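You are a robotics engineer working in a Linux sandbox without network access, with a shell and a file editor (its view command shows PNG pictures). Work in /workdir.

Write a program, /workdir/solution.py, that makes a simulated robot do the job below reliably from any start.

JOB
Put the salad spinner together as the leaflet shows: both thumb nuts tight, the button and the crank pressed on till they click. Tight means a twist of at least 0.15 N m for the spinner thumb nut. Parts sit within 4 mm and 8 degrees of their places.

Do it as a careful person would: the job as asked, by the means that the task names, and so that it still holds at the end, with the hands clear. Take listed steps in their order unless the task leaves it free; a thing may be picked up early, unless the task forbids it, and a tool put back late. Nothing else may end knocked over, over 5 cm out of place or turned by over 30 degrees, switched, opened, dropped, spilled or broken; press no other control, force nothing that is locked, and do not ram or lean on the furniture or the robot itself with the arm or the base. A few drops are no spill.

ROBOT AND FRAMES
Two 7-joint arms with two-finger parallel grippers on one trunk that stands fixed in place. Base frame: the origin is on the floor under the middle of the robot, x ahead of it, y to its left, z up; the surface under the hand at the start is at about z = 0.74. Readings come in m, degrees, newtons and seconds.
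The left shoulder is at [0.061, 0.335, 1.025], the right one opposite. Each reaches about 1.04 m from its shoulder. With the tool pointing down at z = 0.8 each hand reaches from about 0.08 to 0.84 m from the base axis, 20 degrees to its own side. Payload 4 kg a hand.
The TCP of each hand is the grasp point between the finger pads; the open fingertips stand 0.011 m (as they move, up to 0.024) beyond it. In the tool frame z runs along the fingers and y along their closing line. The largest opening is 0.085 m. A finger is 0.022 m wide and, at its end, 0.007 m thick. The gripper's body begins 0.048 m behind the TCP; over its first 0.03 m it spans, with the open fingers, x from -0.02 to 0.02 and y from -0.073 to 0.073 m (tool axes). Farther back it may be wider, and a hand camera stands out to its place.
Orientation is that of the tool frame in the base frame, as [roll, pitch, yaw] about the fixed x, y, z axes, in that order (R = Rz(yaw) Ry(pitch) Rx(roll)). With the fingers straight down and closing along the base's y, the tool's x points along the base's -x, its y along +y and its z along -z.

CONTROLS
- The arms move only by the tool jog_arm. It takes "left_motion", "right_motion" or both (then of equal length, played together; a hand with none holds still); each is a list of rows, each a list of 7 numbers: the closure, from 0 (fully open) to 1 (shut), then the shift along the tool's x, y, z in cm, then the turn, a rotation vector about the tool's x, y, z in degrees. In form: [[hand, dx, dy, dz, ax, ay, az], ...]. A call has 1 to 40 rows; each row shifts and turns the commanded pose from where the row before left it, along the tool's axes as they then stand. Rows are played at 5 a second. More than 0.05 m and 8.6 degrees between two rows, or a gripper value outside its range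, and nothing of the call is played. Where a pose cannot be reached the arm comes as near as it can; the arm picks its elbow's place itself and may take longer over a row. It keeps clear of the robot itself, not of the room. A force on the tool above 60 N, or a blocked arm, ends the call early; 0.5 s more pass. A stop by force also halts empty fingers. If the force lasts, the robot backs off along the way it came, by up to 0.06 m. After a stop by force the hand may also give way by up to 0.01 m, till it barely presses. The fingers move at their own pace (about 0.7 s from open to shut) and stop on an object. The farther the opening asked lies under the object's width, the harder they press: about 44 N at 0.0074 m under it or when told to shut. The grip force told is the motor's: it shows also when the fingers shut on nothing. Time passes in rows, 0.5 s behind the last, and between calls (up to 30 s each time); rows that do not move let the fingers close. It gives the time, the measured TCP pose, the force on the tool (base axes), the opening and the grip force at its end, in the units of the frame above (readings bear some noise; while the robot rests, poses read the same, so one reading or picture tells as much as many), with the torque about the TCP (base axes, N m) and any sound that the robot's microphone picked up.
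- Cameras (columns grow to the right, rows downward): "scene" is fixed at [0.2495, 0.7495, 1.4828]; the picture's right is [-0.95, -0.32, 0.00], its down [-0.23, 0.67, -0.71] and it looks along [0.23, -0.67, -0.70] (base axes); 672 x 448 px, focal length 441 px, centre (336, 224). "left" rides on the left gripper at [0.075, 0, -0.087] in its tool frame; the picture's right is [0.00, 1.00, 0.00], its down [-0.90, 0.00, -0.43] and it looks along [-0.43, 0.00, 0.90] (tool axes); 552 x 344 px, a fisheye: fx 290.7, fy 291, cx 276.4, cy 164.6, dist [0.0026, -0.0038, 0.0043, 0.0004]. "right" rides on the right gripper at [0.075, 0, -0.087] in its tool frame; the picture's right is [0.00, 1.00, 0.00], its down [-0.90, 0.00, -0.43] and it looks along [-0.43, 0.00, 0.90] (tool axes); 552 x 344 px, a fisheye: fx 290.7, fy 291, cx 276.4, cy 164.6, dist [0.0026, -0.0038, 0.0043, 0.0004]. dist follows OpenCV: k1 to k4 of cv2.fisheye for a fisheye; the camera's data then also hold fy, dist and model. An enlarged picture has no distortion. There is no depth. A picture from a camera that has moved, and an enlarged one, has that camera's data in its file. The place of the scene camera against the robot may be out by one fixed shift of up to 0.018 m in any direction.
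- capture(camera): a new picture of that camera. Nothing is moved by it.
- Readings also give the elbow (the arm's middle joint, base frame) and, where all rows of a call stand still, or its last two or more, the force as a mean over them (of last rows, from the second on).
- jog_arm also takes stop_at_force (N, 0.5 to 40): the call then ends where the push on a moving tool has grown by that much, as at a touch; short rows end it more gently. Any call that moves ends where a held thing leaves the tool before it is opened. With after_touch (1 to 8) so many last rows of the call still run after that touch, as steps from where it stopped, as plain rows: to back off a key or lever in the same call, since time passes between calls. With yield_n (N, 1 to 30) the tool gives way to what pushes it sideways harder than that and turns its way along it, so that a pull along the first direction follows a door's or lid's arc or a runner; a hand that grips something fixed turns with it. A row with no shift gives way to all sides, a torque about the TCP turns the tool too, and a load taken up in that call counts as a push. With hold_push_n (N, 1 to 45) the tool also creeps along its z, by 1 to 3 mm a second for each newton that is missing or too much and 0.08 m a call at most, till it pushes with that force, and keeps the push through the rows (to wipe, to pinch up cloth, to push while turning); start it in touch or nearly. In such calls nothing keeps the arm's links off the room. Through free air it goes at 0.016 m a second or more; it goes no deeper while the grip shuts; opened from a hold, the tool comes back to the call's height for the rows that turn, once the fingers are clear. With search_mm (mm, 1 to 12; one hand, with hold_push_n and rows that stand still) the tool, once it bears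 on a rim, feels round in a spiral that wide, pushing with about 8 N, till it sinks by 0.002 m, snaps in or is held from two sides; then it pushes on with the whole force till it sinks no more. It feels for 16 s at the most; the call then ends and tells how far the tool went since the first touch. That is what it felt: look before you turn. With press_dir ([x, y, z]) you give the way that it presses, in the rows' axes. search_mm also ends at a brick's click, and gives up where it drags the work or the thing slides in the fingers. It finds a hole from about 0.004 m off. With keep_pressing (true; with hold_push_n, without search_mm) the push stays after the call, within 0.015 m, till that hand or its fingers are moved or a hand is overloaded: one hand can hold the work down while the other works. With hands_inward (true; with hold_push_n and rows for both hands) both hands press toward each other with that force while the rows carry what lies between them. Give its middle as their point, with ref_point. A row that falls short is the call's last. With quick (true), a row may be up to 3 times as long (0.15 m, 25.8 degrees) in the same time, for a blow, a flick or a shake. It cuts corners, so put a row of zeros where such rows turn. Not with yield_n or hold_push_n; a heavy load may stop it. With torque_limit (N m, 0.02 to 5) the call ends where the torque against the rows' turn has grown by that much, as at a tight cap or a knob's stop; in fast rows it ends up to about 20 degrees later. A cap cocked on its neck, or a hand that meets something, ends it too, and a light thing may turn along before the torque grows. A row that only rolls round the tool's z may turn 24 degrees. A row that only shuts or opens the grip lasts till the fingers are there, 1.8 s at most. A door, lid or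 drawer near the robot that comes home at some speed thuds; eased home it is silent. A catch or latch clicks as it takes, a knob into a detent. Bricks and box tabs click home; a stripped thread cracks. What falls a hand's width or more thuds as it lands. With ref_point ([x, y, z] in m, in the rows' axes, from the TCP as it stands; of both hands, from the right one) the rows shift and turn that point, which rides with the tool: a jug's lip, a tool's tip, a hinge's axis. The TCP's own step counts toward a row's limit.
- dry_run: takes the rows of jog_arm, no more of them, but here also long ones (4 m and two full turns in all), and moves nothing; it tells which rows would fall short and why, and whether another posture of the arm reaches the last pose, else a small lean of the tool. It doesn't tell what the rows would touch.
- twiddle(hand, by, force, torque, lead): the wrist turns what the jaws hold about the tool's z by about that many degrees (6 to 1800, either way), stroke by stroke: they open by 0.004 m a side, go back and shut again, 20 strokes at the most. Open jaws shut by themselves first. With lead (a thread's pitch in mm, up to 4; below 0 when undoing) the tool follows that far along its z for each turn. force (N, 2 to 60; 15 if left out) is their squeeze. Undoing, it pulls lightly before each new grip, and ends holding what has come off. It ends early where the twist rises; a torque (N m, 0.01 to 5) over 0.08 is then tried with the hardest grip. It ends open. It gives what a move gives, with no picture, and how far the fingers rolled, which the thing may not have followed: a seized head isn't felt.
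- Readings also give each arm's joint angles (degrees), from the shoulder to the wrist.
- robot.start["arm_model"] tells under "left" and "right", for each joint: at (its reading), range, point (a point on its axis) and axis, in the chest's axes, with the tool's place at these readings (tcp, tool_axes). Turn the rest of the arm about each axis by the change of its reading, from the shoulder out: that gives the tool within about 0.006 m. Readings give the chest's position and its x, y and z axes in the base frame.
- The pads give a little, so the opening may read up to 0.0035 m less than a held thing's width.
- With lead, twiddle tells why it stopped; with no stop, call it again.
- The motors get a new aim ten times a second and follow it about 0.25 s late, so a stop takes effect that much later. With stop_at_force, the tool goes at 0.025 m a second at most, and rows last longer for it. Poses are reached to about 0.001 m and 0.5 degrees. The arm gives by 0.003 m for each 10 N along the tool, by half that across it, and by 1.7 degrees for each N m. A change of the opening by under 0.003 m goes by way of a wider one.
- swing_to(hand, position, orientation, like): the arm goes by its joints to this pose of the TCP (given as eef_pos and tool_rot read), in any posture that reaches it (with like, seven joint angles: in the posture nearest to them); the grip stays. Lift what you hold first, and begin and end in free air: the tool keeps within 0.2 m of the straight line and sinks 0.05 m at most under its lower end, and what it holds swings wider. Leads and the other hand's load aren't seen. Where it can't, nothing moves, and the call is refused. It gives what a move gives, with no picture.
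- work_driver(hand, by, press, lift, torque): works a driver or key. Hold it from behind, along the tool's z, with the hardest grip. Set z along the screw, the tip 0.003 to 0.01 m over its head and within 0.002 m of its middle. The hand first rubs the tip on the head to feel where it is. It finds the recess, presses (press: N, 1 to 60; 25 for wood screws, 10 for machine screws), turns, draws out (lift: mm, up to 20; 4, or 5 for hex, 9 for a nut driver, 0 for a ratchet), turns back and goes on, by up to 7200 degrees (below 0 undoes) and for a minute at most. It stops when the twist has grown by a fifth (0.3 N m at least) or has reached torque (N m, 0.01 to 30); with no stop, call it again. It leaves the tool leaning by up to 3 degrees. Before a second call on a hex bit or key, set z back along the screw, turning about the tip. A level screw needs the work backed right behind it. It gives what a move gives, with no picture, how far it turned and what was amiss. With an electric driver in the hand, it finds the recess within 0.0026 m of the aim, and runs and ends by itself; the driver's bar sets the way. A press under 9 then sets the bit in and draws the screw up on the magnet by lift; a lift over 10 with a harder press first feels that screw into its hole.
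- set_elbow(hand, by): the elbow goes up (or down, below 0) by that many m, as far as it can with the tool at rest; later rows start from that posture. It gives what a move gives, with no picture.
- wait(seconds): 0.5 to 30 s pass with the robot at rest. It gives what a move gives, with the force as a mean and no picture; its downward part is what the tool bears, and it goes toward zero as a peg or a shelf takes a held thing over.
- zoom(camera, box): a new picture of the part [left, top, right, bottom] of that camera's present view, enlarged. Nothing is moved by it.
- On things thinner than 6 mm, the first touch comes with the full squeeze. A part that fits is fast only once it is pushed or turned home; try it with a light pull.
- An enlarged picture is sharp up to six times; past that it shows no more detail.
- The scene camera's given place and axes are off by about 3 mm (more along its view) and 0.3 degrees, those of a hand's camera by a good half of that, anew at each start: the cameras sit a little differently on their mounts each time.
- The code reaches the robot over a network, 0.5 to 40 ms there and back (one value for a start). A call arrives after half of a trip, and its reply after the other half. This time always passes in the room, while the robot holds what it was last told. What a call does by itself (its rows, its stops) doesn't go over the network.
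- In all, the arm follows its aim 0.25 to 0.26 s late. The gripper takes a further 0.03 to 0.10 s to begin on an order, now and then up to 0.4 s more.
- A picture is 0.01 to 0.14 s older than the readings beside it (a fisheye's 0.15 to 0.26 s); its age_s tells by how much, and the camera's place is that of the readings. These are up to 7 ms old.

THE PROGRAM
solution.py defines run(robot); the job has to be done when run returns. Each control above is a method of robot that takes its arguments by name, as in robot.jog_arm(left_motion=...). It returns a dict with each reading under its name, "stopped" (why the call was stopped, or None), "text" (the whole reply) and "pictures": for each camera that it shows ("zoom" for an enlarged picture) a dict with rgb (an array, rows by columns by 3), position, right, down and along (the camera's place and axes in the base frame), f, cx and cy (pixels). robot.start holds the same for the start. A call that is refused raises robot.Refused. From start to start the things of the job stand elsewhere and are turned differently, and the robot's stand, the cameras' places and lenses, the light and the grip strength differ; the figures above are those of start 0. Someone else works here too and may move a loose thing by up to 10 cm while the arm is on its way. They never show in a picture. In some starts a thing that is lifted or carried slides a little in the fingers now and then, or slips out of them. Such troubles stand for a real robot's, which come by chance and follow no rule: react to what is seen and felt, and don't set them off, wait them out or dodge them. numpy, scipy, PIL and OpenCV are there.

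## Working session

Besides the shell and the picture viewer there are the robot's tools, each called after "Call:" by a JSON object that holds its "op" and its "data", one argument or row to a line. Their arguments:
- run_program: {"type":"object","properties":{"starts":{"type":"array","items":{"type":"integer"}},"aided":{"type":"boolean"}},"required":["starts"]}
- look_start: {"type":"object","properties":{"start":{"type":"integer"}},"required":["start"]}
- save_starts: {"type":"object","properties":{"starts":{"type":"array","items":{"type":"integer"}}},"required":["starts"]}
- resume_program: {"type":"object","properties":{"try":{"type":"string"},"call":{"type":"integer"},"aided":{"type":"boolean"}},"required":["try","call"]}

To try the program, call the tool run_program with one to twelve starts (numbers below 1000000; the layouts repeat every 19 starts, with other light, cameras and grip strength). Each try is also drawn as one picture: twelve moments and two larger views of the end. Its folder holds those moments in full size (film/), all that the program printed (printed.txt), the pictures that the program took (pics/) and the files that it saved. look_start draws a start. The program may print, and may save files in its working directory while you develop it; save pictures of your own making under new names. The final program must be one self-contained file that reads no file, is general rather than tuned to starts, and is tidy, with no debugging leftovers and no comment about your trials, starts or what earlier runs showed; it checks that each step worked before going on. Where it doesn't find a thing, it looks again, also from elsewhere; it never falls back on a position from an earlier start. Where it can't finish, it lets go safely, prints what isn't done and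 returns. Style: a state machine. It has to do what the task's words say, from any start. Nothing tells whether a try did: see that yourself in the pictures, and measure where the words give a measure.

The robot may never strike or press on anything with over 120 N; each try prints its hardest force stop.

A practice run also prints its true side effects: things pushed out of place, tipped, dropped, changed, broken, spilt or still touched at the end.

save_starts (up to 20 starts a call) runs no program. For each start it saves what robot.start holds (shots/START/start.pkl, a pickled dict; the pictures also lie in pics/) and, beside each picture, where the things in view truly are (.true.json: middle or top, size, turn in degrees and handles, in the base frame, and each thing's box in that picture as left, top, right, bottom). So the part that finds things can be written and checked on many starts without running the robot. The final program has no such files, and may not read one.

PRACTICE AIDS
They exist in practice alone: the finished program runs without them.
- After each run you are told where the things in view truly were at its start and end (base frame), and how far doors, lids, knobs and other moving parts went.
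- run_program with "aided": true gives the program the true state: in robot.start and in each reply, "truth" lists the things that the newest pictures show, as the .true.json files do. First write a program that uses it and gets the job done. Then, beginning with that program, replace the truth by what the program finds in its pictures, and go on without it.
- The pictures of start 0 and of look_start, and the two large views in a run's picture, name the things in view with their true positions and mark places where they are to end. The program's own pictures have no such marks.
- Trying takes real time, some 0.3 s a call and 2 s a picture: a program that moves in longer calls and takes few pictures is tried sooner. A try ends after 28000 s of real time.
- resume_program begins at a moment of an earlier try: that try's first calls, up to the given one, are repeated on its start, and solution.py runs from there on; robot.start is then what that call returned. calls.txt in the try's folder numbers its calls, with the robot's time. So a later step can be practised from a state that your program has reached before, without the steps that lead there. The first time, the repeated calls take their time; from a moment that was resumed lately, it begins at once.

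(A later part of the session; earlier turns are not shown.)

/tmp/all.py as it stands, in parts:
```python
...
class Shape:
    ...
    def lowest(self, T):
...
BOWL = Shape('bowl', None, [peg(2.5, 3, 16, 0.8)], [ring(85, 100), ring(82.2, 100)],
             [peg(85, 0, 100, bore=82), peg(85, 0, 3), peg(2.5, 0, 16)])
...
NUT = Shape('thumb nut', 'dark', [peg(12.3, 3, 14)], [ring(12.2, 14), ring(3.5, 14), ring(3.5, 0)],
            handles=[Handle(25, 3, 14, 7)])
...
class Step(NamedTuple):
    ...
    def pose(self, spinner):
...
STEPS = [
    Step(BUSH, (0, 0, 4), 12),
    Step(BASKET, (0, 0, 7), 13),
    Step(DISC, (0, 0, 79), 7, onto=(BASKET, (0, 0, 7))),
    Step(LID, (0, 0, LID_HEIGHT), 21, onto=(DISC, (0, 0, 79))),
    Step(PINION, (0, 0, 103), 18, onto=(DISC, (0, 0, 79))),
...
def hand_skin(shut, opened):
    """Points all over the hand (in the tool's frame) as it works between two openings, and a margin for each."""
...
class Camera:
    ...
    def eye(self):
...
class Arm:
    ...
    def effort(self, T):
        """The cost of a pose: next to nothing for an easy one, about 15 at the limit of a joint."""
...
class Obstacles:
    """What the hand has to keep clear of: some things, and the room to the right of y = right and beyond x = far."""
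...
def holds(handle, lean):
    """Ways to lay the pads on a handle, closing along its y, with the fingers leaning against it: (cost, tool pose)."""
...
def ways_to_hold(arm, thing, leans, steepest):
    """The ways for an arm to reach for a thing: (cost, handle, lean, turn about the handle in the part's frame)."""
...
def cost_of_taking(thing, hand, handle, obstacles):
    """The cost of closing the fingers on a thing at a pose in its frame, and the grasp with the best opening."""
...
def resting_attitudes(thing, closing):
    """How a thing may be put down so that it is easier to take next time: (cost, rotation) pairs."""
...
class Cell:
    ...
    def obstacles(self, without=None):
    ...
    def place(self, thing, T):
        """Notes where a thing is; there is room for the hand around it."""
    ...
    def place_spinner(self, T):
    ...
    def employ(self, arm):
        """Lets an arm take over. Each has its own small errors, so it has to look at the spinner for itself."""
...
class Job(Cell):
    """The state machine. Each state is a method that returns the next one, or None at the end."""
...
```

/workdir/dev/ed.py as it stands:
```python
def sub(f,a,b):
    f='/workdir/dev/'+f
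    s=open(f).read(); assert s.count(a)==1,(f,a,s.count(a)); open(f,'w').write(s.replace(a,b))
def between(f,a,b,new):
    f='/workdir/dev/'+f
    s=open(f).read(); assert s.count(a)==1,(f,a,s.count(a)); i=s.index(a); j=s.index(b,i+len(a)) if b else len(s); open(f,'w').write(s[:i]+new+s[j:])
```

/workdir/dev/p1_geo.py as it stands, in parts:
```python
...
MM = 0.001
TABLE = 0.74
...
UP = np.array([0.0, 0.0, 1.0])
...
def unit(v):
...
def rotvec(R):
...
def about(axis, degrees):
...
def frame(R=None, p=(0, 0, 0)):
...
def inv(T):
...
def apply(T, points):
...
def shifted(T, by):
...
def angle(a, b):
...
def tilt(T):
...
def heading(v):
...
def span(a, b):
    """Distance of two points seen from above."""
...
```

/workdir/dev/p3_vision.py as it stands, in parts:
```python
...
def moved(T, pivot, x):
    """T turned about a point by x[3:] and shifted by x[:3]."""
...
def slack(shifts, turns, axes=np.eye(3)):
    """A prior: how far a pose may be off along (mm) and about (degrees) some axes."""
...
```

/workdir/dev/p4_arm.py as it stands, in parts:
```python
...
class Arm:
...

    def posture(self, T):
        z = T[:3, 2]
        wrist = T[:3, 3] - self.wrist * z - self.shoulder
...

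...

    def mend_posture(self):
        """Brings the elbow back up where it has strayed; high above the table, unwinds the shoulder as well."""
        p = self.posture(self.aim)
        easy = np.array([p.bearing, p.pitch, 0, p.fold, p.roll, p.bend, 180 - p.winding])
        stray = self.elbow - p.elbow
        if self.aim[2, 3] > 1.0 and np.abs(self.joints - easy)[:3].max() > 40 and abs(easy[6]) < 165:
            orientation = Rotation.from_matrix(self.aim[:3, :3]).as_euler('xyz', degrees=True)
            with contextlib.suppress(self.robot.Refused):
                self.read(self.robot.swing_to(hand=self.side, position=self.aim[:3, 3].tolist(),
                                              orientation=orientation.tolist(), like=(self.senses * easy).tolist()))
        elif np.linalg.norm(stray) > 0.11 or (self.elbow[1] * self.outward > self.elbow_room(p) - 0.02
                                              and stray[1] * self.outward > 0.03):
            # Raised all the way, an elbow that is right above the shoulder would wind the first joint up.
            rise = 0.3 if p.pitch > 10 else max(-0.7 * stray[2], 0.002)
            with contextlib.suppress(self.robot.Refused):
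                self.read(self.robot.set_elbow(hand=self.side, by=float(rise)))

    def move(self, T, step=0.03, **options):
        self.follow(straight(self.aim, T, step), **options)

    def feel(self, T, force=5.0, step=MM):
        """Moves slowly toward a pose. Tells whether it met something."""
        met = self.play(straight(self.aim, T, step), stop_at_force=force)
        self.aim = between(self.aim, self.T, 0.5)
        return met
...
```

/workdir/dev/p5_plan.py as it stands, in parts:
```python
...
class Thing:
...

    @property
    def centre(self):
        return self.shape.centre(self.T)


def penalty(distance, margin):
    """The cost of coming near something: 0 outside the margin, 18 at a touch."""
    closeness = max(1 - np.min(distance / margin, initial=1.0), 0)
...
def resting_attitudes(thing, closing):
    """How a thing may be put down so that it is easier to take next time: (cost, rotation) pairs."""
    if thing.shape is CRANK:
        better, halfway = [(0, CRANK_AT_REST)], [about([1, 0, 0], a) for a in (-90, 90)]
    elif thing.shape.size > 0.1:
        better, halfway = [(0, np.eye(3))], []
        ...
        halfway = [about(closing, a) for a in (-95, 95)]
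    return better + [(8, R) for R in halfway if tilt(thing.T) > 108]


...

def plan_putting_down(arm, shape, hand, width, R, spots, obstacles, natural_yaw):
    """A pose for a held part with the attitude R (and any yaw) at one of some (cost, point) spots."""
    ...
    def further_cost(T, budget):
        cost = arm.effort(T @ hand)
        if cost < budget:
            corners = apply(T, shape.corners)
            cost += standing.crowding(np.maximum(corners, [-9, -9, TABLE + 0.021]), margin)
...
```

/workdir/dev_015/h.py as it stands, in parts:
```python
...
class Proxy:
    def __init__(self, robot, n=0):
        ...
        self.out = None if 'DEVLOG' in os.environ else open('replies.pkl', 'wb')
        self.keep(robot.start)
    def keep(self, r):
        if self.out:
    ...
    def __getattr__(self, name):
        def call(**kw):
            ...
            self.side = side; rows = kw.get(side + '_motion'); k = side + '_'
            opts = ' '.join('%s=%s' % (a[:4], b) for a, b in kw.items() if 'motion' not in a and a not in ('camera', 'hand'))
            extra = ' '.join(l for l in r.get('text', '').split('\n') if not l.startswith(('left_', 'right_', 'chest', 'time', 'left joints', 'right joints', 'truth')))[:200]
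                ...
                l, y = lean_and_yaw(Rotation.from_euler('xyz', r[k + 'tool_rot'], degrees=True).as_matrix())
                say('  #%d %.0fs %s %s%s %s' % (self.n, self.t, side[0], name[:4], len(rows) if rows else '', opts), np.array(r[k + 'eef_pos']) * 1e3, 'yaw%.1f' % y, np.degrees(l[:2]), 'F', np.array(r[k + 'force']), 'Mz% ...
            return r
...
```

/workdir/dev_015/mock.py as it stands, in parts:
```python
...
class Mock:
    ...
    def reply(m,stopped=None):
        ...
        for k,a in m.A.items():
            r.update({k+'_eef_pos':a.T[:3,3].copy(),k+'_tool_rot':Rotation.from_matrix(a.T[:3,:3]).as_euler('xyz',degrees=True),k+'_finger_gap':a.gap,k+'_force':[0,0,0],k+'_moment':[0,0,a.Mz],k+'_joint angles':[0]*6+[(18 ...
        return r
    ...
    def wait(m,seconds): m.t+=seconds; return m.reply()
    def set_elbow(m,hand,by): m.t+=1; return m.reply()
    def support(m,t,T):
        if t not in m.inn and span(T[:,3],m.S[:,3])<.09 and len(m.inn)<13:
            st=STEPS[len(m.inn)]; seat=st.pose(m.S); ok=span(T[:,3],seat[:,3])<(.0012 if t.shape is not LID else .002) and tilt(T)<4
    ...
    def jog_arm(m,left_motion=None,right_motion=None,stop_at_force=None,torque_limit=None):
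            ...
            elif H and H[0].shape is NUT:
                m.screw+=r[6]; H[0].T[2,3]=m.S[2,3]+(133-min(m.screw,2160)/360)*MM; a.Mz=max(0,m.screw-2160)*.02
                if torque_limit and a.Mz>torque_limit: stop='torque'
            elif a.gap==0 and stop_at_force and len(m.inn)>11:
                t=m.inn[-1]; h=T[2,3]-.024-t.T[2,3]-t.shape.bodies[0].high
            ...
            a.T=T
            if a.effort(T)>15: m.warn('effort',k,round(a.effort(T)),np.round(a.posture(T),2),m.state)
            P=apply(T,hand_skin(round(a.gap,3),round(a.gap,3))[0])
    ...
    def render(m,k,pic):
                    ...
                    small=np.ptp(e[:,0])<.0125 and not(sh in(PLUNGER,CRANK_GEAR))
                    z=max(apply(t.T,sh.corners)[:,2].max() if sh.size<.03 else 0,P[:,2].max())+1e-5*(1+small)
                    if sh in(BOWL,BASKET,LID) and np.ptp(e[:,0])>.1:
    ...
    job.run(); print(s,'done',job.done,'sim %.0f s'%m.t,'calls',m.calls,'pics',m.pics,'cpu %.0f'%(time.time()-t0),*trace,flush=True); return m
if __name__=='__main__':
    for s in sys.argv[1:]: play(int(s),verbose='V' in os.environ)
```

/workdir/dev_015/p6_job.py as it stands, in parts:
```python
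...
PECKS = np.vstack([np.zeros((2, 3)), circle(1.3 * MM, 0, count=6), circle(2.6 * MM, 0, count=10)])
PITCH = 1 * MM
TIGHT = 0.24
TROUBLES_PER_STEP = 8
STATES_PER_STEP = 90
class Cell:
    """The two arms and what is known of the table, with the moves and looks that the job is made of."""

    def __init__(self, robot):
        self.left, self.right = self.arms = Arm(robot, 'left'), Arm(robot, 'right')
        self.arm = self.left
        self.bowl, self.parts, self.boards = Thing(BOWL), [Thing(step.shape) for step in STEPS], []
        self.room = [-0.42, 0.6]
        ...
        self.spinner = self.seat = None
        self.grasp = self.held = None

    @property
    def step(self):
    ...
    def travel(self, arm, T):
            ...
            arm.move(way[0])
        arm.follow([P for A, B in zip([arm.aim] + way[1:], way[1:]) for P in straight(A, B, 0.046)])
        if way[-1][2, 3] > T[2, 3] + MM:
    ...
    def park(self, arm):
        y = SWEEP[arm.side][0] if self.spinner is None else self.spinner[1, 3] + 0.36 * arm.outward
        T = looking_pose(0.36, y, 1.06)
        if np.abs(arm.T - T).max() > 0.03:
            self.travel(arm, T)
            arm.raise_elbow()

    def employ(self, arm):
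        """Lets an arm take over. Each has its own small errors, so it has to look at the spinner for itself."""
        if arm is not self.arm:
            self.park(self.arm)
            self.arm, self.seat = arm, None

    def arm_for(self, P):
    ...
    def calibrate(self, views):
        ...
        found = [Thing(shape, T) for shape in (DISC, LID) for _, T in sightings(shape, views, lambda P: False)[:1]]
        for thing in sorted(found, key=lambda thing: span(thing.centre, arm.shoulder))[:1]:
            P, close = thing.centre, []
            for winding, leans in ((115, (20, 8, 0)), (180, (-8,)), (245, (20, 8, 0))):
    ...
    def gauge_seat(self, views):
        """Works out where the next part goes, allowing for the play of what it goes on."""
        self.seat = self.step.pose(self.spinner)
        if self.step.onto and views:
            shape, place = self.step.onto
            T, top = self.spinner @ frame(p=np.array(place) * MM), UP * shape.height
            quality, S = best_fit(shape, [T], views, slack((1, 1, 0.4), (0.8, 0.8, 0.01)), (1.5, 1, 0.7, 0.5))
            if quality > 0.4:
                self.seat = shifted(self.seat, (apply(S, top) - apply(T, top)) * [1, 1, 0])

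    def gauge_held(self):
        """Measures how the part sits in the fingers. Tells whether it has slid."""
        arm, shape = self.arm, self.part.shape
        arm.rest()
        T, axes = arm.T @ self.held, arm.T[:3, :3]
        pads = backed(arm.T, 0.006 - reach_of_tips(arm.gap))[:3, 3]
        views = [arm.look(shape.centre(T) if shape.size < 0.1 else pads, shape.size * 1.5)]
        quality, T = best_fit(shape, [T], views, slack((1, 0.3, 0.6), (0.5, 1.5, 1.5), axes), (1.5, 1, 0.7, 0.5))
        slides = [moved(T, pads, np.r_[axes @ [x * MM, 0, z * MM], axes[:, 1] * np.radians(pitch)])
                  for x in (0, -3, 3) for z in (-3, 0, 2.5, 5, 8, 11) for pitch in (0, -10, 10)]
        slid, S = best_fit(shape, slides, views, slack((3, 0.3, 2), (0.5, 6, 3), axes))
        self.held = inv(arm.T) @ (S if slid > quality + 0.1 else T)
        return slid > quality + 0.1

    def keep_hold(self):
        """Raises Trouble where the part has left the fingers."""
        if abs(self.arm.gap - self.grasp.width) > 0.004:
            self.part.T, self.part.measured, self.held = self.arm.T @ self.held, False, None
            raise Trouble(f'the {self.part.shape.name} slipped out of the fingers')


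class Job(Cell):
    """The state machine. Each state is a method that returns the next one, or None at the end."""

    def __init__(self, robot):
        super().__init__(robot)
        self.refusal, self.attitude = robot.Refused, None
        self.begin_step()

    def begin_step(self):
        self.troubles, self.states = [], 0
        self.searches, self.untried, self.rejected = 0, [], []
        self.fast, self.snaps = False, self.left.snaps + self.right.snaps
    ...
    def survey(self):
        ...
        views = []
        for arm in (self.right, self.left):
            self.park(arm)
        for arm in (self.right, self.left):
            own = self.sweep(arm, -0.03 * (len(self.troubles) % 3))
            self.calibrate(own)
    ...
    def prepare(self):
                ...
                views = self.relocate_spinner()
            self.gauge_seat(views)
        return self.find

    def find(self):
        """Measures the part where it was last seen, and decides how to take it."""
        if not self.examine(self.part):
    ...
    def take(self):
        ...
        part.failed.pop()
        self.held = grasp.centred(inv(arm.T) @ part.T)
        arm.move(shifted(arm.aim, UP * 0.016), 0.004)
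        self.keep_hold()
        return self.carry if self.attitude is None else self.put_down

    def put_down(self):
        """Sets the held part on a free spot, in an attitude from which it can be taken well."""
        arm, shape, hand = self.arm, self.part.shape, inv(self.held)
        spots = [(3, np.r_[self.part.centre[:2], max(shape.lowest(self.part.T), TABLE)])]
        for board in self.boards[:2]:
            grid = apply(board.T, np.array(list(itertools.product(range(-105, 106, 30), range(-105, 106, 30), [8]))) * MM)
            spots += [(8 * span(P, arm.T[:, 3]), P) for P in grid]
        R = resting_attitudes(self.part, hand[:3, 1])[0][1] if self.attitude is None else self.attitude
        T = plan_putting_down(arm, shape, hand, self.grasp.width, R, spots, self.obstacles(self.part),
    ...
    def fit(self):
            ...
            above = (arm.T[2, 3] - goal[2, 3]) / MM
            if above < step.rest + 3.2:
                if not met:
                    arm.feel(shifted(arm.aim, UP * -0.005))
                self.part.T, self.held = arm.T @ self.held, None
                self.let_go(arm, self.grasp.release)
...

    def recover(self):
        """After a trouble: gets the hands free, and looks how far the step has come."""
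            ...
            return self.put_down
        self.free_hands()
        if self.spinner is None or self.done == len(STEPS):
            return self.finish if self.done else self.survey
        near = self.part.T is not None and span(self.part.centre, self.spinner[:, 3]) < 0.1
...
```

```bash
cd /workdir/dev; python3 - <<'E'
from ed import *
f='p4_arm.py'
between(f,'    def mend_posture(self):','    def move(self, T, step','''    def mend_posture(self):
        """Brings the elbow back up where it has strayed; high above the table, unwinds the shoulder as well."""
        p = self.posture(self.aim)
        easy = np.array([p.bearing, p.pitch, 0, p.fold, p.roll, p.bend, 180 - p.winding])
        stray = self.elbow - p.elbow
        wide = self.elbow[1] * self.outward > self.elbow_room(p) - 0.02 and stray[1] * self.outward > 0.03
        if self.aim[2, 3] > 1.0 and np.abs(self.joints - easy)[:3].max() > 40 and abs(easy[6]) < 165:
            orientation = Rotation.from_matrix(self.aim[:3, :3]).as_euler('xyz', degrees=True)
            self.rearrange(self.robot.swing_to, position=self.aim[:3, 3].tolist(), orientation=orientation.tolist(),
                           like=(self.senses * easy).tolist())
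        elif wide or np.linalg.norm(stray) > 0.11:
            # Raised all the way, an elbow that belongs right above the shoulder would wind the first joint up.
            self.rearrange(self.robot.set_elbow, by=0.3 if p.pitch > 10 else float(max(-0.7 * stray[2], 0.002)))

    def rearrange(self, control, **arguments):
        """Changes the posture by a control that leaves the tool in its place; where that is refused, it stays."""
        with contextlib.suppress(self.robot.Refused):
            self.read(control(hand=self.side, **arguments))
            self.at_rest = False
        if np.abs(self.T - self.aim)[:3, 3].max() > 0.01:
            self.aim = self.T
            raise Trouble(f'the {self.side} arm was stopped as it changed its posture')

''')
f='p5_plan.py'
sub(f,"""    return better + [(8, R) for R in halfway if tilt(thing.T) > 108]
""","""    return better + [(8, R) for R in halfway if tilt(thing.T) > 108] + [(10, thing.T[:3, :3])]
""")
sub(f,'''    """How a thing may be put down so that it is easier to take next time: (cost, rotation) pairs."""''',
'''    """How a thing may be put down so that it is easier to take next time: (cost, rotation) pairs.

    The last of them leaves it as it lies, and only brings it to a better spot.
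    """''')
f='p6_job.py'
sub(f,"arm.follow([P for A, B in zip([arm.aim] + way[1:], way[1:]) for P in straight(A, B, 0.046)])","arm.cross([P for A, B in zip([arm.aim] + way[1:], way[1:]) for P in straight(A, B, 0.046)])")
sub(f,"""        T = looking_pose(0.36, y, 1.06)
        if np.abs(arm.T - T).max() > 0.03:
            self.travel(arm, T)
            arm.raise_elbow()
""","""        T = looking_pose(0.44, y, 1.06)
        if np.abs(arm.T - T).max() > 0.03:
            self.travel(arm, T)
""")
sub(f,"""        if arm is not self.arm:
            self.park(self.arm)
            self.arm, self.seat = arm, None
""","""        self.park(self.right if arm is self.left else self.left)
        if arm is not self.arm:
            self.arm, self.seat = arm, None
""")
sub(f,"""        for arm in (self.right, self.left):
            self.park(arm)
        for arm in (self.right, self.left):
            own = self.sweep""","""        for arm in (self.right, self.left):
            arm.mend_posture()
        for arm in (self.right, self.left):
            own = self.sweep""")
sub(f,"""        for thing in sorted(found, key=lambda thing: span(thing.centre, arm.shoulder))[:1]:
""","""        found = [thing for thing in found if span(thing.centre, arm.shoulder) < 0.68]
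        for thing in sorted(found, key=lambda thing: span(thing.centre, arm.shoulder))[:1]:
""")
between(f,'    def gauge_held(self):','    def keep_hold(self):','''    def fit_held(self):
        """A view of the held part, and the quality and pose of a fit that takes it to sit as it was gripped."""
        arm, shape = self.arm, self.part.shape
        arm.rest()
        T = arm.T @ self.gripped
        views = [arm.look(shape.centre(T) if shape.size < 0.1 else arm.pads, shape.size * 1.5)]
        prior = slack((1, 0.3, 0.6), (0.5, 1.5, 1.5), arm.T[:3, :3])
        return views, *best_fit(shape, [T], views, prior, (1.5, 1, 0.7, 0.5))

    def gauge_held(self):
        """Measures how the part sits in the fingers. Tells whether it has slid."""
        arm = self.arm
        views, quality, T = self.fit_held()
        self.held = inv(arm.T) @ T
        if quality > self.clearness - 0.12:
            return False
        axes = arm.T[:3, :3]
        slides = [moved(T, arm.pads, np.r_[-UP * drop * MM, axes[:, 1] * np.radians(pitch)])
                  for drop in (-2.5, 0, 2.5, 5, 7.5, 10) for pitch in (0, -5, 5, -12, 12)]
        slid, T = best_fit(self.part.shape, slides, views, slack((2, 0.3, 2), (0.5, 6, 3), axes))
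        if slid > quality + 0.08:
            self.held = self.gripped = inv(arm.T) @ T
            self.clearness = slid
        return slid > quality + 0.08

''')
sub(f,"""        self.grasp = self.held = None

    @property""","""        self.grasp = self.held = self.gripped = self.clearness = None

    @property""")
sub(f,'''    """The two arms and what is known of the table, with the moves and looks that the job is made of."""
''','''    """The two arms and what is known of the table, with the moves and looks that the job is made of.

    held is the pose of the part in the working hand's frame (None with empty fingers), gripped that pose as the
    fingers closed, and clearness how well the camera made the part out then.
    """
''')
sub(f,"""        self.held = grasp.centred(inv(arm.T) @ part.T)
        arm.move(shifted(arm.aim, UP * 0.016), 0.004)
""","""        self.held = self.gripped = grasp.centred(inv(arm.T) @ part.T)
        self.clearness = self.fit_held()[1]
        arm.move(shifted(arm.aim, UP * 0.016), 0.004)
""")
sub(f,"""        spots = [(3, np.r_[self.part.centre[:2], max(shape.lowest(self.part.T), TABLE)])]
        for board in self.boards[:2]:
            grid = apply(board.T, np.array(list(itertools.product(range(-105, 106, 30), range(-105, 106, 30), [8]))) * MM)
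            spots += [(8 * span(P, arm.T[:, 3]), P) for P in grid]
""","""        spots = [(3, np.r_[self.part.centre[:2], max(shape.lowest(self.part.T), TABLE)])]
        grid = np.array(list(itertools.product(range(-105, 106, 30), range(-105, 106, 30), [8]))) * MM
        spots += [(8 * span(P, arm.T[:, 3]), P) for board in self.boards[:2] for P in apply(board.T, grid)]
        spots = [(cost + 60 * max(0.0, abs(span(P, arm.shoulder) - 0.47) - 0.1), P) for cost, P in spots]
""")
sub(f,"""                self.gauge_seat(views)

    def fit(self):""","""                self.gauge_seat(views)
            elif quality < 0.25 and model is not BOWL:
                raise Trouble('the spinner is no longer where it was')

    def fit(self):""")
sub(f,"""            if above < step.rest + 3.2:
                if not met:
                    arm.feel(shifted(arm.aim, UP * -0.005))
""","""            if not met and not arm.feel(shifted(arm.aim, UP * -0.005)):
                raise Trouble(f'the {step.shape.name} met nothing where its seat should be')
            if above < step.rest + 3.2:
""")
between(f,"""        seat = self.step.pose(self.spinner)
        for _ in range(24):""","    def recover(self):",'''        seat = self.step.pose(self.spinner)
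        snug = (nut.T - seat)[2, 3] < 1.5 * PITCH
        for _ in range(24):
            start = arm.aim
            snug = self.stroke(snug)
            if self.fast:
                break
            turned = np.degrees(rotvec(start[:3, :3].T @ arm.aim[:3, :3]))[2]
            nut.T = shifted(nut.T, -UP * min(PITCH * turned / 360, (nut.T - seat)[2, 3] + PITCH))
            arm.open_with_next_move(gap)
            arm.follow([arm.aim] + arm.rolls(-turned, 21) + [hand()])
        self.let_go(arm, gap)
        self.let_go(self.right, 0.068)
        self.park(self.right)
        if not self.fast:
            raise Trouble('the thumb nut does not get tight')
        return self.check

    def stroke(self, snug):
        """Grips the nut and turns it on by a stroke at most: quickly while it runs free, in small steps once it is
        snug, and no further than tight. Tells whether it is snug."""
        arm, start, felt = self.left, self.left.aim, []

        def to_go():
            return STROKE - np.degrees(rotvec(start[:3, :3].T @ arm.aim[:3, :3]))[2]

        arm.open_with_next_move(0)
        poses = [start]
        while not self.fast and to_go() > 3:
            if snug:
                arm.play(poses + arm.rolls(6 if len(felt) > 3 and np.mean(felt[-4:]) < 0.11 else 2, 6, PITCH))
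                felt.append(arm.torque)
                if arm.torque > TIGHT:
                    arm.rest()
                    self.fast = arm.torque > TIGHT
                snug = len(felt) < 6 or np.mean(felt[-6:]) > 0.045
            else:
                snug, felt = arm.play(poses + arm.rolls(to_go(), 21, PITCH), torque_limit=0.12), []
            if abs(arm.gap - NUT.handles[0].width * MM) > 0.003:
                raise Trouble('the fingers did not close well on the thumb nut')
            poses = []
        return snug

''')
sub(f,"PITCH = 1 * MM\n","PITCH = 1 * MM\nSTROKE = 168\n")
sub(f,"""        self.free_hands()
        if self.spinner is None""","""        self.free_hands()
        self.seat = None
        if self.spinner is None""")
sub(f,"""            self.keep_hold()
            return self.put_down
""","""            self.keep_hold()
            self.seat = None
            return self.put_down
""")
sub('p4_arm.py','''    def posture(self, T):
''','''    @property
    def pads(self):
        """The point between the pads, a little behind the fingertips."""
        return backed(self.T, 0.006 - reach_of_tips(self.gap))[:3, 3]

    def posture(self, T):
''')
E
grep -n "twist\|\.moment\|\.winding\|raise_elbow\|\.bearing" p*.py; sed -n '/def recover/,/def free_hands/p' p6_job.py
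```

```text
p4_arm.py:98:        d, unwound = np.linalg.norm(p.wrist), (180 - p.winding) * self.outward
p4_arm.py:102:        return 5 * strain ** 2 + 10 * strain ** 6 + 0.003 * abs(p.winding - 180)
p4_arm.py:109:        likely = end.winding - (180 - self.joints[6]) + wrap(end.bearing - start.bearing)
p4_arm.py:148:        easy = np.array([p.bearing, p.pitch, 0, p.fold, p.roll, p.bend, 180 - p.winding])
    def recover(self):
        """After a trouble: gets the hands free, and looks how far the step has come."""
        if self.held is not None:
            self.keep_hold()
            self.seat = None
            return self.put_down
        self.free_hands()
        self.seat = None
        if self.spinner is None or self.done == len(STEPS):
            return self.finish if self.done else self.survey
        near = self.part.T is not None and span(self.part.centre, self.spinner[:, 3]) < 0.1
        return self.check if near else self.prepare

    def free_hands(self):
```

```bash
cd /workdir/dev; python3 - <<'E'
from ed import *
f='p6_job.py'
sub(f,"""        if self.held is not None:
            self.keep_hold()
            self.seat = None
            return self.put_down
        self.free_hands()
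        self.seat = None
""","""        self.seat = None
        if self.held is not None:
            self.keep_hold()
            return self.put_down
        self.free_hands()
""")
f='mock.py'
sub(f,"""k+'_joint angles':[0]*6+[(180-a.posture(a.T)[2])*a.roll_sign],k+'_elbow':[0,0,0],""","""k+'_joint angles':(a.senses*[(p:=a.posture(a.T)).bearing,p.pitch,0,p.fold,p.roll,p.bend,180-p.winding]).tolist(),k+'_elbow':(p.elbow+a.shoulder).tolist(),""")
sub(f,"np.round(a.posture(T),2)","np.round(a.posture(T)[2:])")
sub(f,"    def set_elbow(m,hand,by): m.t+=1; return m.reply()\n","    def set_elbow(m,hand,by): m.t+=1; return m.reply()\n    def swing_to(m,hand,position,orientation,like): m.t+=2; return m.reply()\n")
sub(f,"a.Mz=max(0,m.screw-2160)*.02","a.Mz=np.clip((m.screw-2200)/190,0,1)*.19+max(0,m.screw-2390)*.1+m.rng.normal(0,.03)")
sub(f,"if torque_limit and a.Mz>torque_limit: stop='torque'","if torque_limit and a.Mz>torque_limit: stop='torque'\n                if a.Mz>.5: m.warn('torque',0,a.Mz)")
sub('h.py',"'Mz%.2f gap%.1f/%.0fN j7 %.0f el' % (r[k + 'moment'][2], r[k + 'finger_gap'] * 1e3, r[k + 'gripper_force'], r[k + 'joint angles'][6])","'Mz%.2f gap%.1f/%.0fN j7 %.0f el' % (r[k + 'moment'][2], r[k + 'finger_gap'] * 1e3, r[k + 'gripper_force'], r[k + 'joint angles'][6])")
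sub('h.py',"if 'motion' not in a and a not in ('camera', 'hand'))","if 'motion' not in a and a not in ('camera', 'hand', 'position', 'orientation', 'like'))\n            if 'like' in kw: opts += ' from %s like %s got %s' % tuple(np.round(x).astype(int) for x in (self.joints[side], kw['like'], r[k + 'joint angles']))\n            if k + 'joint angles' in r: self.joints = {s: r[s + '_joint angles'] for s in ('left', 'right')}")
sub('h.py',"        self.keep(robot.start)\n","        self.keep(robot.start); self.joints = {s: robot.start[s + '_joint angles'] for s in ('left', 'right')}\n")
E
(timeout 560 python3 mock.py 7 12 > /tmp/mk1.txt 2>&1 &); timeout 560 python3 mock.py 18 16 > /tmp/mk2.txt 2>&1; sleep 5; cat /tmp/mk1.txt /tmp/mk2.txt
```

```text
   WARN step 0 effort left 22 [-34.  22.  66.  -0.  92.  41.] survey
   WARN step 0 effort right 226 [  1.   9.  84.   0.  87. 352.] survey
Stopped: the part does not stay in its place
Not done: brake plunger, gear cover, thumb nut, thumb nut, brake button, crank
7 done 7 sim 897 s calls 710 pics 161 cpu 243 0:survey(23) 4:find(15) 5:find(29) 7:put_down(1) 7:put_down(1) 7:put_down(1) 7:put_down(1) 7:put_down(1) 7:put_down(1) 7:put_down(1) 7:put_down(1) 7:put_down(1) 7:put_down(1) 7:put_down(1) 7:put_down(1) 7:put_down(1) 7:put_down(1) 7:put_down(1) 7:put_down(1) 7:put_down(1) 7:put_down(1) 7:put_down(1) 7:put_down(1) 7:put_down(1) 7:put_down(1) 7:give_up(0)
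   WARN step 0 effort left 187 [-4. 12. 93.  0. 75. 11.] survey
   WARN step 0 effort right 43 [ 25.  15.  88.   0.  77. 328.] survey
The salad spinner is put together.
12 done 13 sim 860 s calls 682 pics 142 cpu 272 0:survey(24) 0:find(13) 0:put_down(1) 4:find(15) 5:find(40) 13:finish(0)
   WARN step 0 effort left 115 [-11.  18.  86.   0.  76.  19.] survey
   WARN step 0 effort right 65 [ 20.  25.  78.   0.  77. 333.] survey
   WARN step 5 hand hits lid -0.3 fit
   TROUBLE 5 fit the blue idler gear met nothing where its seat should be
   TROUBLE 5 fit the blue idler gear met nothing where its seat should be
   TROUBLE 5 fit the blue idler gear met nothing where its seat should be
   TROUBLE 5 fit the blue idler gear met nothing where its seat should be
   TROUBLE 5 fit the blue idler gear met nothing where its seat should be
   TROUBLE 5 fit the blue idler gear met nothing where its seat should be
   TROUBLE 5 fit the blue idler gear met nothing where its seat should be
   TROUBLE 5 fit the blue idler gear met nothing where its seat should be
Stopped: the blue idler gear met nothing where its seat should be
Not done: blue idler gear, orange crank gear, brake plunger, gear cover, thumb nut, thumb nut, brake button, crank
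18 done 5 sim 773 s calls 605 pics 167 cpu 252 0:survey(24) 4:find(30) 5:recover(0) 5:put_down(2) 5:search(1) 5:recover(0) 5:put_down(1) 5:search(0) 5:recover(0) 5:put_down(1) 5:search(1) 5:recover(0) 5:put_down(2) 5:search(1) 5:recover(0) 5:put_down(1) 5:search(1) 5:recover(0) 5:put_down(1) 5:search(0) 5:recover(0) 5:put_down(1) 5:search(0) 5:recover(0) 5:put_down(2) 5:search(1) 5:put_down(1) 5:give_up(2)
```

```bash
cd /workdir/dev; cat >> mock.py <<'E'
def jump(s,done):
    m=Mock(s); job=m.job=Job(m); m.state='jump'; pool=list(m.things)
    for k in m.err: m.err[k]=np.eye(4)
    job.boards=m.boards+m.pegs
    for k,(st,p) in enumerate(zip(STEPS,job.parts)):
        t=[t for t in pool if t.shape is st.shape][0]; pool.remove(t); job.place(p,t.T.copy())
        if k<done: t.T=st.pose(m.S); m.inn.append(t)
    job.done=done; job.place_spinner(m.S); return m,job
E
python3 - <<'E'
s=open('/workdir/dev/mock.py').read()
i=s.index("if __name__=='__main__':"); j=s.index("def jump")
open('/workdir/dev/mock.py','w').write(s[:i]+s[j:]+s[i:j])
E
cat > /tmp/s5.py <<'E'
from mock import *
m,job=jump(7,7); st=job.prepare
for i in range(13):
    t0=time.time(); m.state=n=st.__name__; st=st(); p=job.part
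    print(n,'%.1f'%(time.time()-t0),p.centre*1e3,round(tilt(p.T)),round(heading(p.T[:,2])),None if job.attitude is None else round(angle(job.attitude[:,2],UP)), job.grasp and (job.grasp.width,round(angle(job.grasp.hand[:3,2],-UP))))
arm=job.arm; th=job.part; obs=job.obstacles(th); floor=Obstacles([]); out=[]
for cost, handle, lean, around in ways_to_hold(arm, th, range(-180, 180, 8), 68):
    if abs((th.T @ around)[2, 1]) < 0.3:
        for extra, R in resting_attitudes(th, around[:3, 1])[:-1]:
            slant = angle(R @ around[:3, :3] @ holds(handle, lean)[0][1][:3, 2], -UP)
            for more,hand in holds(handle,lean) if slant<=68 else []:
                hand=around@hand; down = frame(R, [0.4, 0, TABLE - th.shape.lowest(frame(R))])
                c=[cost,extra,more,floor.cost(down @ hand, handle.width * MM, handle.width * MM + 0.008)]
                if sum(c)<14: c.append(cost_of_taking(th,hand,handle,obs)[0]); out.append((sum(c),np.array(c),handle.width,lean,round(slant)))
for o in sorted(out,key=lambda o:o[0])[:6]: print(o)
E
./py /tmp/s5.py
```

```text
   WARN step 7 effort left 21 [-34.  23.  65.  -0.  92.  41.] prepare
   WARN step 7 effort right 215 [  2.   9.  84.   0.  87. 351.] prepare
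prepare 5.3 [ 233.  -248.   746.7] 89 180 None None
find 3.0 [ 232.9 -248.   746.7] 90 180 90 (0.013000000000000001, 108)
take 1.1 [ 233.1 -248.   746.8] 89 180 90 (0.013000000000000001, 108)
put_down 1.5 [ 436.  -320.   754.7] 90 180 90 (0.013000000000000001, 108)
prepare 0.0 [ 436.  -320.   754.7] 90 180 90 (0.013000000000000001, 108)
find 4.7 [ 435.9 -320.   754.6] 90 180 90 (0.013000000000000001, 100)
take 0.9 [ 436.1 -320.   754.8] 90 180 90 (0.013000000000000001, 100)
put_down 0.8 [ 436.  -320.   754.7] 90 180 90 (0.013000000000000001, 100)
prepare 0.0 [ 436.  -320.   754.7] 90 180 90 (0.013000000000000001, 100)
find 2.6 [ 435.9 -320.   754.6] 90 180 90 (0.013000000000000001, 100)
take 1.1 [ 436.1 -320.   754.8] 90 180 90 (0.013000000000000001, 100)
put_down 0.7 [ 436.  -320.   754.8] 90 180 90 (0.013000000000000001, 100)
prepare 0.0 [ 436.  -320.   754.8] 90 180 90 (0.013000000000000001, 100)
(np.float64(48.18783638414282), array([ 6. ,  7. ,  0.9,  0. , 34.3]), 8, 84, 60)
(np.float64(74.51834667323995), array([ 6. ,  7. ,  0.5,  0. , 61. ]), 8, 84, 60)
(np.float64(87.16590766841979), array([ 6. ,  7. ,  0.9,  0. , 73.2]), 8, 84, 60)
(np.float64(119.85491287247554), array([  6. ,   7. ,   0.8,   0. , 106. ]), 8, 84, 60)
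(np.float64(142.00173723458147), array([  6. ,   7. ,   0.9,   0. , 128.1]), 8, 84, 60)
(np.float64(145.06957298740912), array([  6. ,   7. ,   0.4,   0. , 131.6]), 8, 84, 60)
```

```bash
cd /workdir/dev; cat > /tmp/s6.py <<'E'
from mock import *
m,job=jump(18,4); st=job.prepare
for i in range(13):
    t0=time.time(); m.state=n=st.__name__
    try: st=st()
    except Trouble as e: print(e); break
    p=job.part
    print(n,job.done,len(m.inn),'%.1f'%(time.time()-t0),p.centre*1e3,round(tilt(p.T)), job.grasp and (job.grasp.width,round(angle(job.grasp.hand[:3,2],-UP))))
E
./py /tmp/s6.py; for s in 0 2 3 7; do awk '/^==/{st=$0} /fit call/{f=1} /check call/{f=0} f&&/jog/{ if ($0 ~ /\/0N/ && prev !~ /stopped/ && prev !~ /\/0N/) print st, prev; prev=$0}' /workdir/runs/015_start$s/log.txt | cut -c1-200; done
```

```text
   WARN step 4 effort left 115 [-11.  18.  86.   0.  76.  19.] prepare
   WARN step 4 effort right 59 [ 21.  25.  78.   0.  77. 332.] prepare
prepare 4 4 5.2 [ 362.  -118.   756.7] 0 None
find 4 4 27.1 [ 362.  -118.   756.9] 0 (0.015, 0)
take 4 4 1.2 [ 362.1 -118.   756.9] 0 (0.015, 0)
carry 4 4 0.5 [ 362.1 -118.   756.9] 0 (0.015, 0)
fit 4 5 1.0 [441.   17.9 852.1] 0 (0.015, 0)
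check 5 5 5.0 [ 353.1 -186.9  757. ] 0 (0.015, 0)
prepare 5 5 0.0 [ 353.1 -186.9  757. ] 0 (0.015, 0)
find 5 5 9.6 [ 353.1 -187.   757.3] 0 (0.015, 10)
take 5 5 1.1 [ 353.4 -186.8  757.3] 0 (0.015, 10)
carry 5 5 0.5 [ 353.4 -186.8  757.3] 0 (0.015, 10)
fit 5 6 1.0 [441.   -4.  852.4] 0 (0.015, 10)
check 5 6 10.4 [441.   -4.  852.4] 0 (0.015, 10)
prepare 5 6 0.0 [441.   -4.  852.4] 0 (0.015, 10)
== 1 basket fit call 155   #174 280s l jog_6 stop=5.0 [382.9 -77.5 789.7] yaw73.4 [-3.4  1.4] F [-0.1  1.8  2.6] Mz0.01 gap27.5/43N j7 58 el [ 26  12 132] 
== 1 basket fit call 158   #206 348s l jog_6 stop=5.0 [536.2  32.3 785.1] yaw148.9 [-1.1 -1.6] F [ 0.4 -0.5 -1.1] Mz0.03 gap27.5/43N j7 -22 el [ 38  24 129] 
```

```bash
cd /workdir/dev; python3 - <<'E'
from ed import *
sub('mock.py',"if sh.size<.03 else 0,P[:,2].max())","if sh.size<.03 and (small or sh.socket or sh is NUT) else 0,P[:,2].max())")
sub('p6_job.py',"if not met and not arm.feel(shifted(arm.aim, UP * -0.005)):","if not met and not arm.feel(shifted(arm.aim, UP * -0.012)):")
f='p5_plan.py'
sub(f,'''def plan_putting_down(''','''def effort_of_righting(arm, shape, T):
    """How hard it will be to reach for a lying part from its head's side; 0 for one that stands."""
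    if tilt(T) < 40:
        return 0.0
    z = -unit(unit(T[:3, 2] * [1, 1, 0]) + 0.8 * UP)
    y = unit(np.cross(UP, z))
    return min(arm.effort(frame(np.c_[np.cross(s * y, z), s * y, z], shape.centre(T))) for s in (-1, 1))


def plan_putting_down(''')
sub(f,"""        cost = arm.effort(T @ hand)
        if cost < budget:
            corners""","""        cost = arm.effort(T @ hand) + min(effort_of_righting(arm, shape, T), 12)
        if cost < budget:
            corners""")
E
./py /tmp/s5.py | head -16;  cat > /tmp/s7.py <<'E'
from mock import *
import cProfile,pstats
m,job=jump(18,4); job.prepare(); job.examine(job.part); obs=job.obstacles(job.part)
cProfile.run('G=plan_fitting(job.arm,job.part,job.seat,obs)','/tmp/prof'); pstats.Stats('/tmp/prof').sort_stats('cumtime').print_stats(12)
print(cost_of_taking(job.part,G.hand,G.handle,obs)[0],plan_seating(job.arm,job.part.shape,G.hand,G.width,job.seat,obs)[0],G.hand[:3,3]*1e3)
skin,margin=hand_skin(G.width,G.gap)
for t in obs.things:
    c=Obstacles([t]).cost(job.part.T@G.hand,G.width,G.gap); c2=Obstacles([t]).cost(job.seat@G.hand,G.width,G.width+.008); print(t.shape.name,round(c,1),round(c2,1),end='; ')
E
./py /tmp/s7.py | cut -c1-400
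```

```text
   WARN step 7 effort left 21 [-34.  23.  65.  -0.  92.  41.] prepare
   WARN step 7 effort right 215 [  2.   9.  84.   0.  87. 351.] prepare
prepare 5.5 [ 233.  -248.   746.7] 89 180 None None
find 3.1 [ 232.9 -248.   746.7] 90 180 90 (0.013000000000000001, 108)
take 1.1 [ 233.1 -248.   746.8] 89 180 90 (0.013000000000000001, 108)
put_down 1.7 [ 436.  -290.   754.7] 90 120 90 (0.013000000000000001, 108)
prepare 0.0 [ 436.  -290.   754.7] 90 120 90 (0.013000000000000001, 108)
find 100.0 [ 435.9 -289.9  754.7] 90 120 90 (0.013000000000000001, 100)
take 0.9 [ 436.  -290.1  754.9] 90 120 90 (0.013000000000000001, 100)
put_down 0.8 [ 436.  -290.   754.8] 90 120 90 (0.013000000000000001, 100)
prepare 0.0 [ 436.  -290.   754.8] 90 120 90 (0.013000000000000001, 100)
find 144.2 [ 435.9 -289.8  754.5] 90 120 90 (0.013000000000000001, 100)
take 1.0 [ 436.  -290.   754.7] 90 120 90 (0.013000000000000001, 100)
put_down 0.9 [ 436.  -320.   754.7] 90 120 90 (0.013000000000000001, 100)
prepare 0.0 [ 436.  -320.   754.7] 90 120 90 (0.013000000000000001, 100)
(np.float64(12.885576395400866), array([2. , 7. , 0.6, 1.7, 1.6]), 13, 84, 60)
   WARN step 4 effort left 115 [-11.  18.  86.   0.  76.  19.] jump
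   WARN step 4 effort right 59 [ 21.  25.  78.   0.  77. 332.] jump
Tue Dec 22 00:19:20 2026    /tmp/prof

         2445886 function calls (2445875 primitive calls) in 23.398 seconds

   Ordered by: cumulative time
   List reduced from 145 to 12 due to restriction <12>

   ncalls  tottime  percall  cumtime  percall filename:lineno(function)
        1    0.000    0.000   23.399   23.399 {built-in method builtins.exec}
        1    0.001    0.001   23.399   23.399 <string>:1(<module>)
        1    0.011    0.011   23.398   23.398 /tmp/all.py:1372(plan_fitting)
     12/1    0.012    0.001   23.069   23.069 /tmp/all.py:1353(cheapest)
     1430    0.044    0.000   23.054    0.016 /tmp/all.py:1380(further_cost)
     1276    0.187    0.000   21.024    0.016 /tmp/all.py:1338(cost_of_taking)
     2802    0.033    0.000   18.778    0.007 /tmp/all.py:1227(cost)
     2802    3.541    0.001   18.464    0.007 /tmp/all.py:1214(crowding)
    19647    0.099    0.000    9.463    0.000 {built-in method builtins.sum}
    88024    0.884    0.000    9.364    0.000 /tmp/all.py:1224(<genexpr>)
    76246    7.108    0.000    8.593    0.000 /tmp/all.py:122(distance)
   192090    4.634    0.000    4.634    0.000 {method 'reduce' of 'numpy.ufunc' objects}


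0.0 1.8048466845772333 [ 0.   0.  33.4]
bowl 0.0 0.0; pivot bush 0.0 0.0; basket 0.0 0.0; drive disc 0.0 0.6; lid 0.0 16.9; blue idler gear 0.0 0.0; orange crank gear 0.0 0.0; brake plunger 0.0 0.0; gear cover 0.0 0.0; thumb nut 0.0 0.0; thumb nut 0.0 0.0; brake button 0.0 0.0; crank 0.0 0.0; board 0.0 0.0; board 0.0 0.0; pegs 0.0 0.0; 
```

```bash
cd /workdir/dev; cat > /tmp/s5.py <<'E'
from mock import *
m,job=jump(7,7); job.employ(job.right); th=job.part
R=about(UP,120)@about([0,1,0],90); th.T=frame(R,np.array([.436,-.29,.7545])-R@th.shape.middle)
arm=job.arm; obs=job.obstacles(th); floor=Obstacles([]); out=[]
for cost, handle, lean, around in ways_to_hold(arm, th, range(-180, 180, 8), 68):
    if abs((th.T @ around)[2, 1]) < 0.1:
        for extra, R in resting_attitudes(th, around[:3, 1])[1:4]:
            slant = angle(R @ around[:3, :3] @ holds(handle, lean)[0][1][:3, 2], -UP)
            for more,hand in holds(handle,lean) if slant<=68 else []:
                hand=around@hand; down = frame(R, [0.4, 0, TABLE - th.shape.lowest(frame(R))])
                c=[cost,extra,more,floor.cost(down @ hand, handle.width * MM, handle.width * MM + 0.008)]
                low=apply(th.T@hand,hand_skin(handle.width*MM,handle.width*MM+.008)[0])[:,2].min()
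                if sum(c)<14 and low>.748: c.append(cost_of_taking(th,hand,handle,obs)[0]); out.append((round(sum(c),1),np.array(c),handle.width,lean,round(slant),round(low*1e3,1),[(t.shape.name,round(Obstacles([t]).cost(th.T@hand,handle.width*MM,handle.width*MM+.008),1)) for t in obs.things if Obstacles([t]).cost(th.T@hand,handle.width*MM,handle.width*MM+.008)>.5]))
for o in sorted(out,key=lambda o:o[0])[:10]: print(o)
print(len(out))
E
./py /tmp/s5.py | sed 's/np.float64//g'
```

```text
   WARN step 7 effort left 21 [-34.  23.  65.  -0.  92.  41.] jump
((165.7), array([  3.1,   2.5,   0.7,   0.2, 159.2]), 13, 76, 64, (751.0), [('bowl', (24.3)), ('basket', (21.4)), ('drive disc', (48.2)), ('lid', (64.4))])
((175.3), array([  3.1,   2.5,   1.1,   0. , 168.7]), 13, 76, 64, (750.3), [('bowl', (22.0)), ('basket', (25.1)), ('drive disc', (48.9)), ('lid', (71.2)), ('orange crank gear', (0.5)), ('board', (0.9))])
((178.5), array([  1.5,   2.5,   0.1,   1.1, 173.3]), 13, 60, 48, (749.1), [('bowl', (25.5)), ('basket', (24.9)), ('drive disc', (52.9)), ('lid', (65.2)), ('orange crank gear', (1.8)), ('board', (3.4))])
((182.9), array([  2.1,   2.5,   0.2,   5.4, 172.6]), 13, 68, 56, (750.5), [('bowl', (26.3)), ('basket', (26.7)), ('drive disc', (51.2)), ('lid', (67.1)), ('orange crank gear', (0.6)), ('board', (0.8))])
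((185.7), array([  3.1,   2.5,   0.9,   0.5, 178.7]), 13, 76, 64, (749.1), [('bowl', (24.9)), ('basket', (23.3)), ('drive disc', (59.3)), ('lid', (66.5)), ('orange crank gear', (0.5)), ('board', (4.1))])
((186.5), array([  2.1,   0. ,   0.7,   0.8, 182.9]), 13, 68, 68, (749.0), [('bowl', (26.8)), ('basket', (25.9)), ('drive disc', (57.2)), ('lid', (67.4)), ('orange crank gear', (0.7)), ('board', (4.8))])
((188.0), array([  2.3,   2.5,   1.3,   0. , 181.9]), 8, 76, 64, (749.1), [('bowl', (25.1)), ('basket', (20.3)), ('drive disc', (59.3)), ('lid', (71.8)), ('orange crank gear', (0.5)), ('board', (4.1))])
((188.3), array([  2.1,   2.5,   0.7,   0.1, 182.9]), 13, 68, 56, (749.0), [('bowl', (26.8)), ('basket', (25.9)), ('drive disc', (57.2)), ('lid', (67.4)), ('orange crank gear', (0.7)), ('board', (4.8))])
((193.8), array([  3.1,   2.5,   1.2,   0. , 186.9]), 13, 76, 64, (748.4), [('bowl', (23.0)), ('basket', (26.4)), ('drive disc', (53.4)), ('lid', (70.2)), ('orange crank gear', (0.5)), ('board', (13.5))])
((195.9), array([  2.3,   2.5,   2.1,   0. , 189.1]), 8, 76, 64, (748.4), [('bowl', (26.7)), ('basket', (24.0)), ('drive disc', (53.4)), ('lid', (71.1)), ('orange crank gear', (0.5)), ('board', (13.4))])
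58
```

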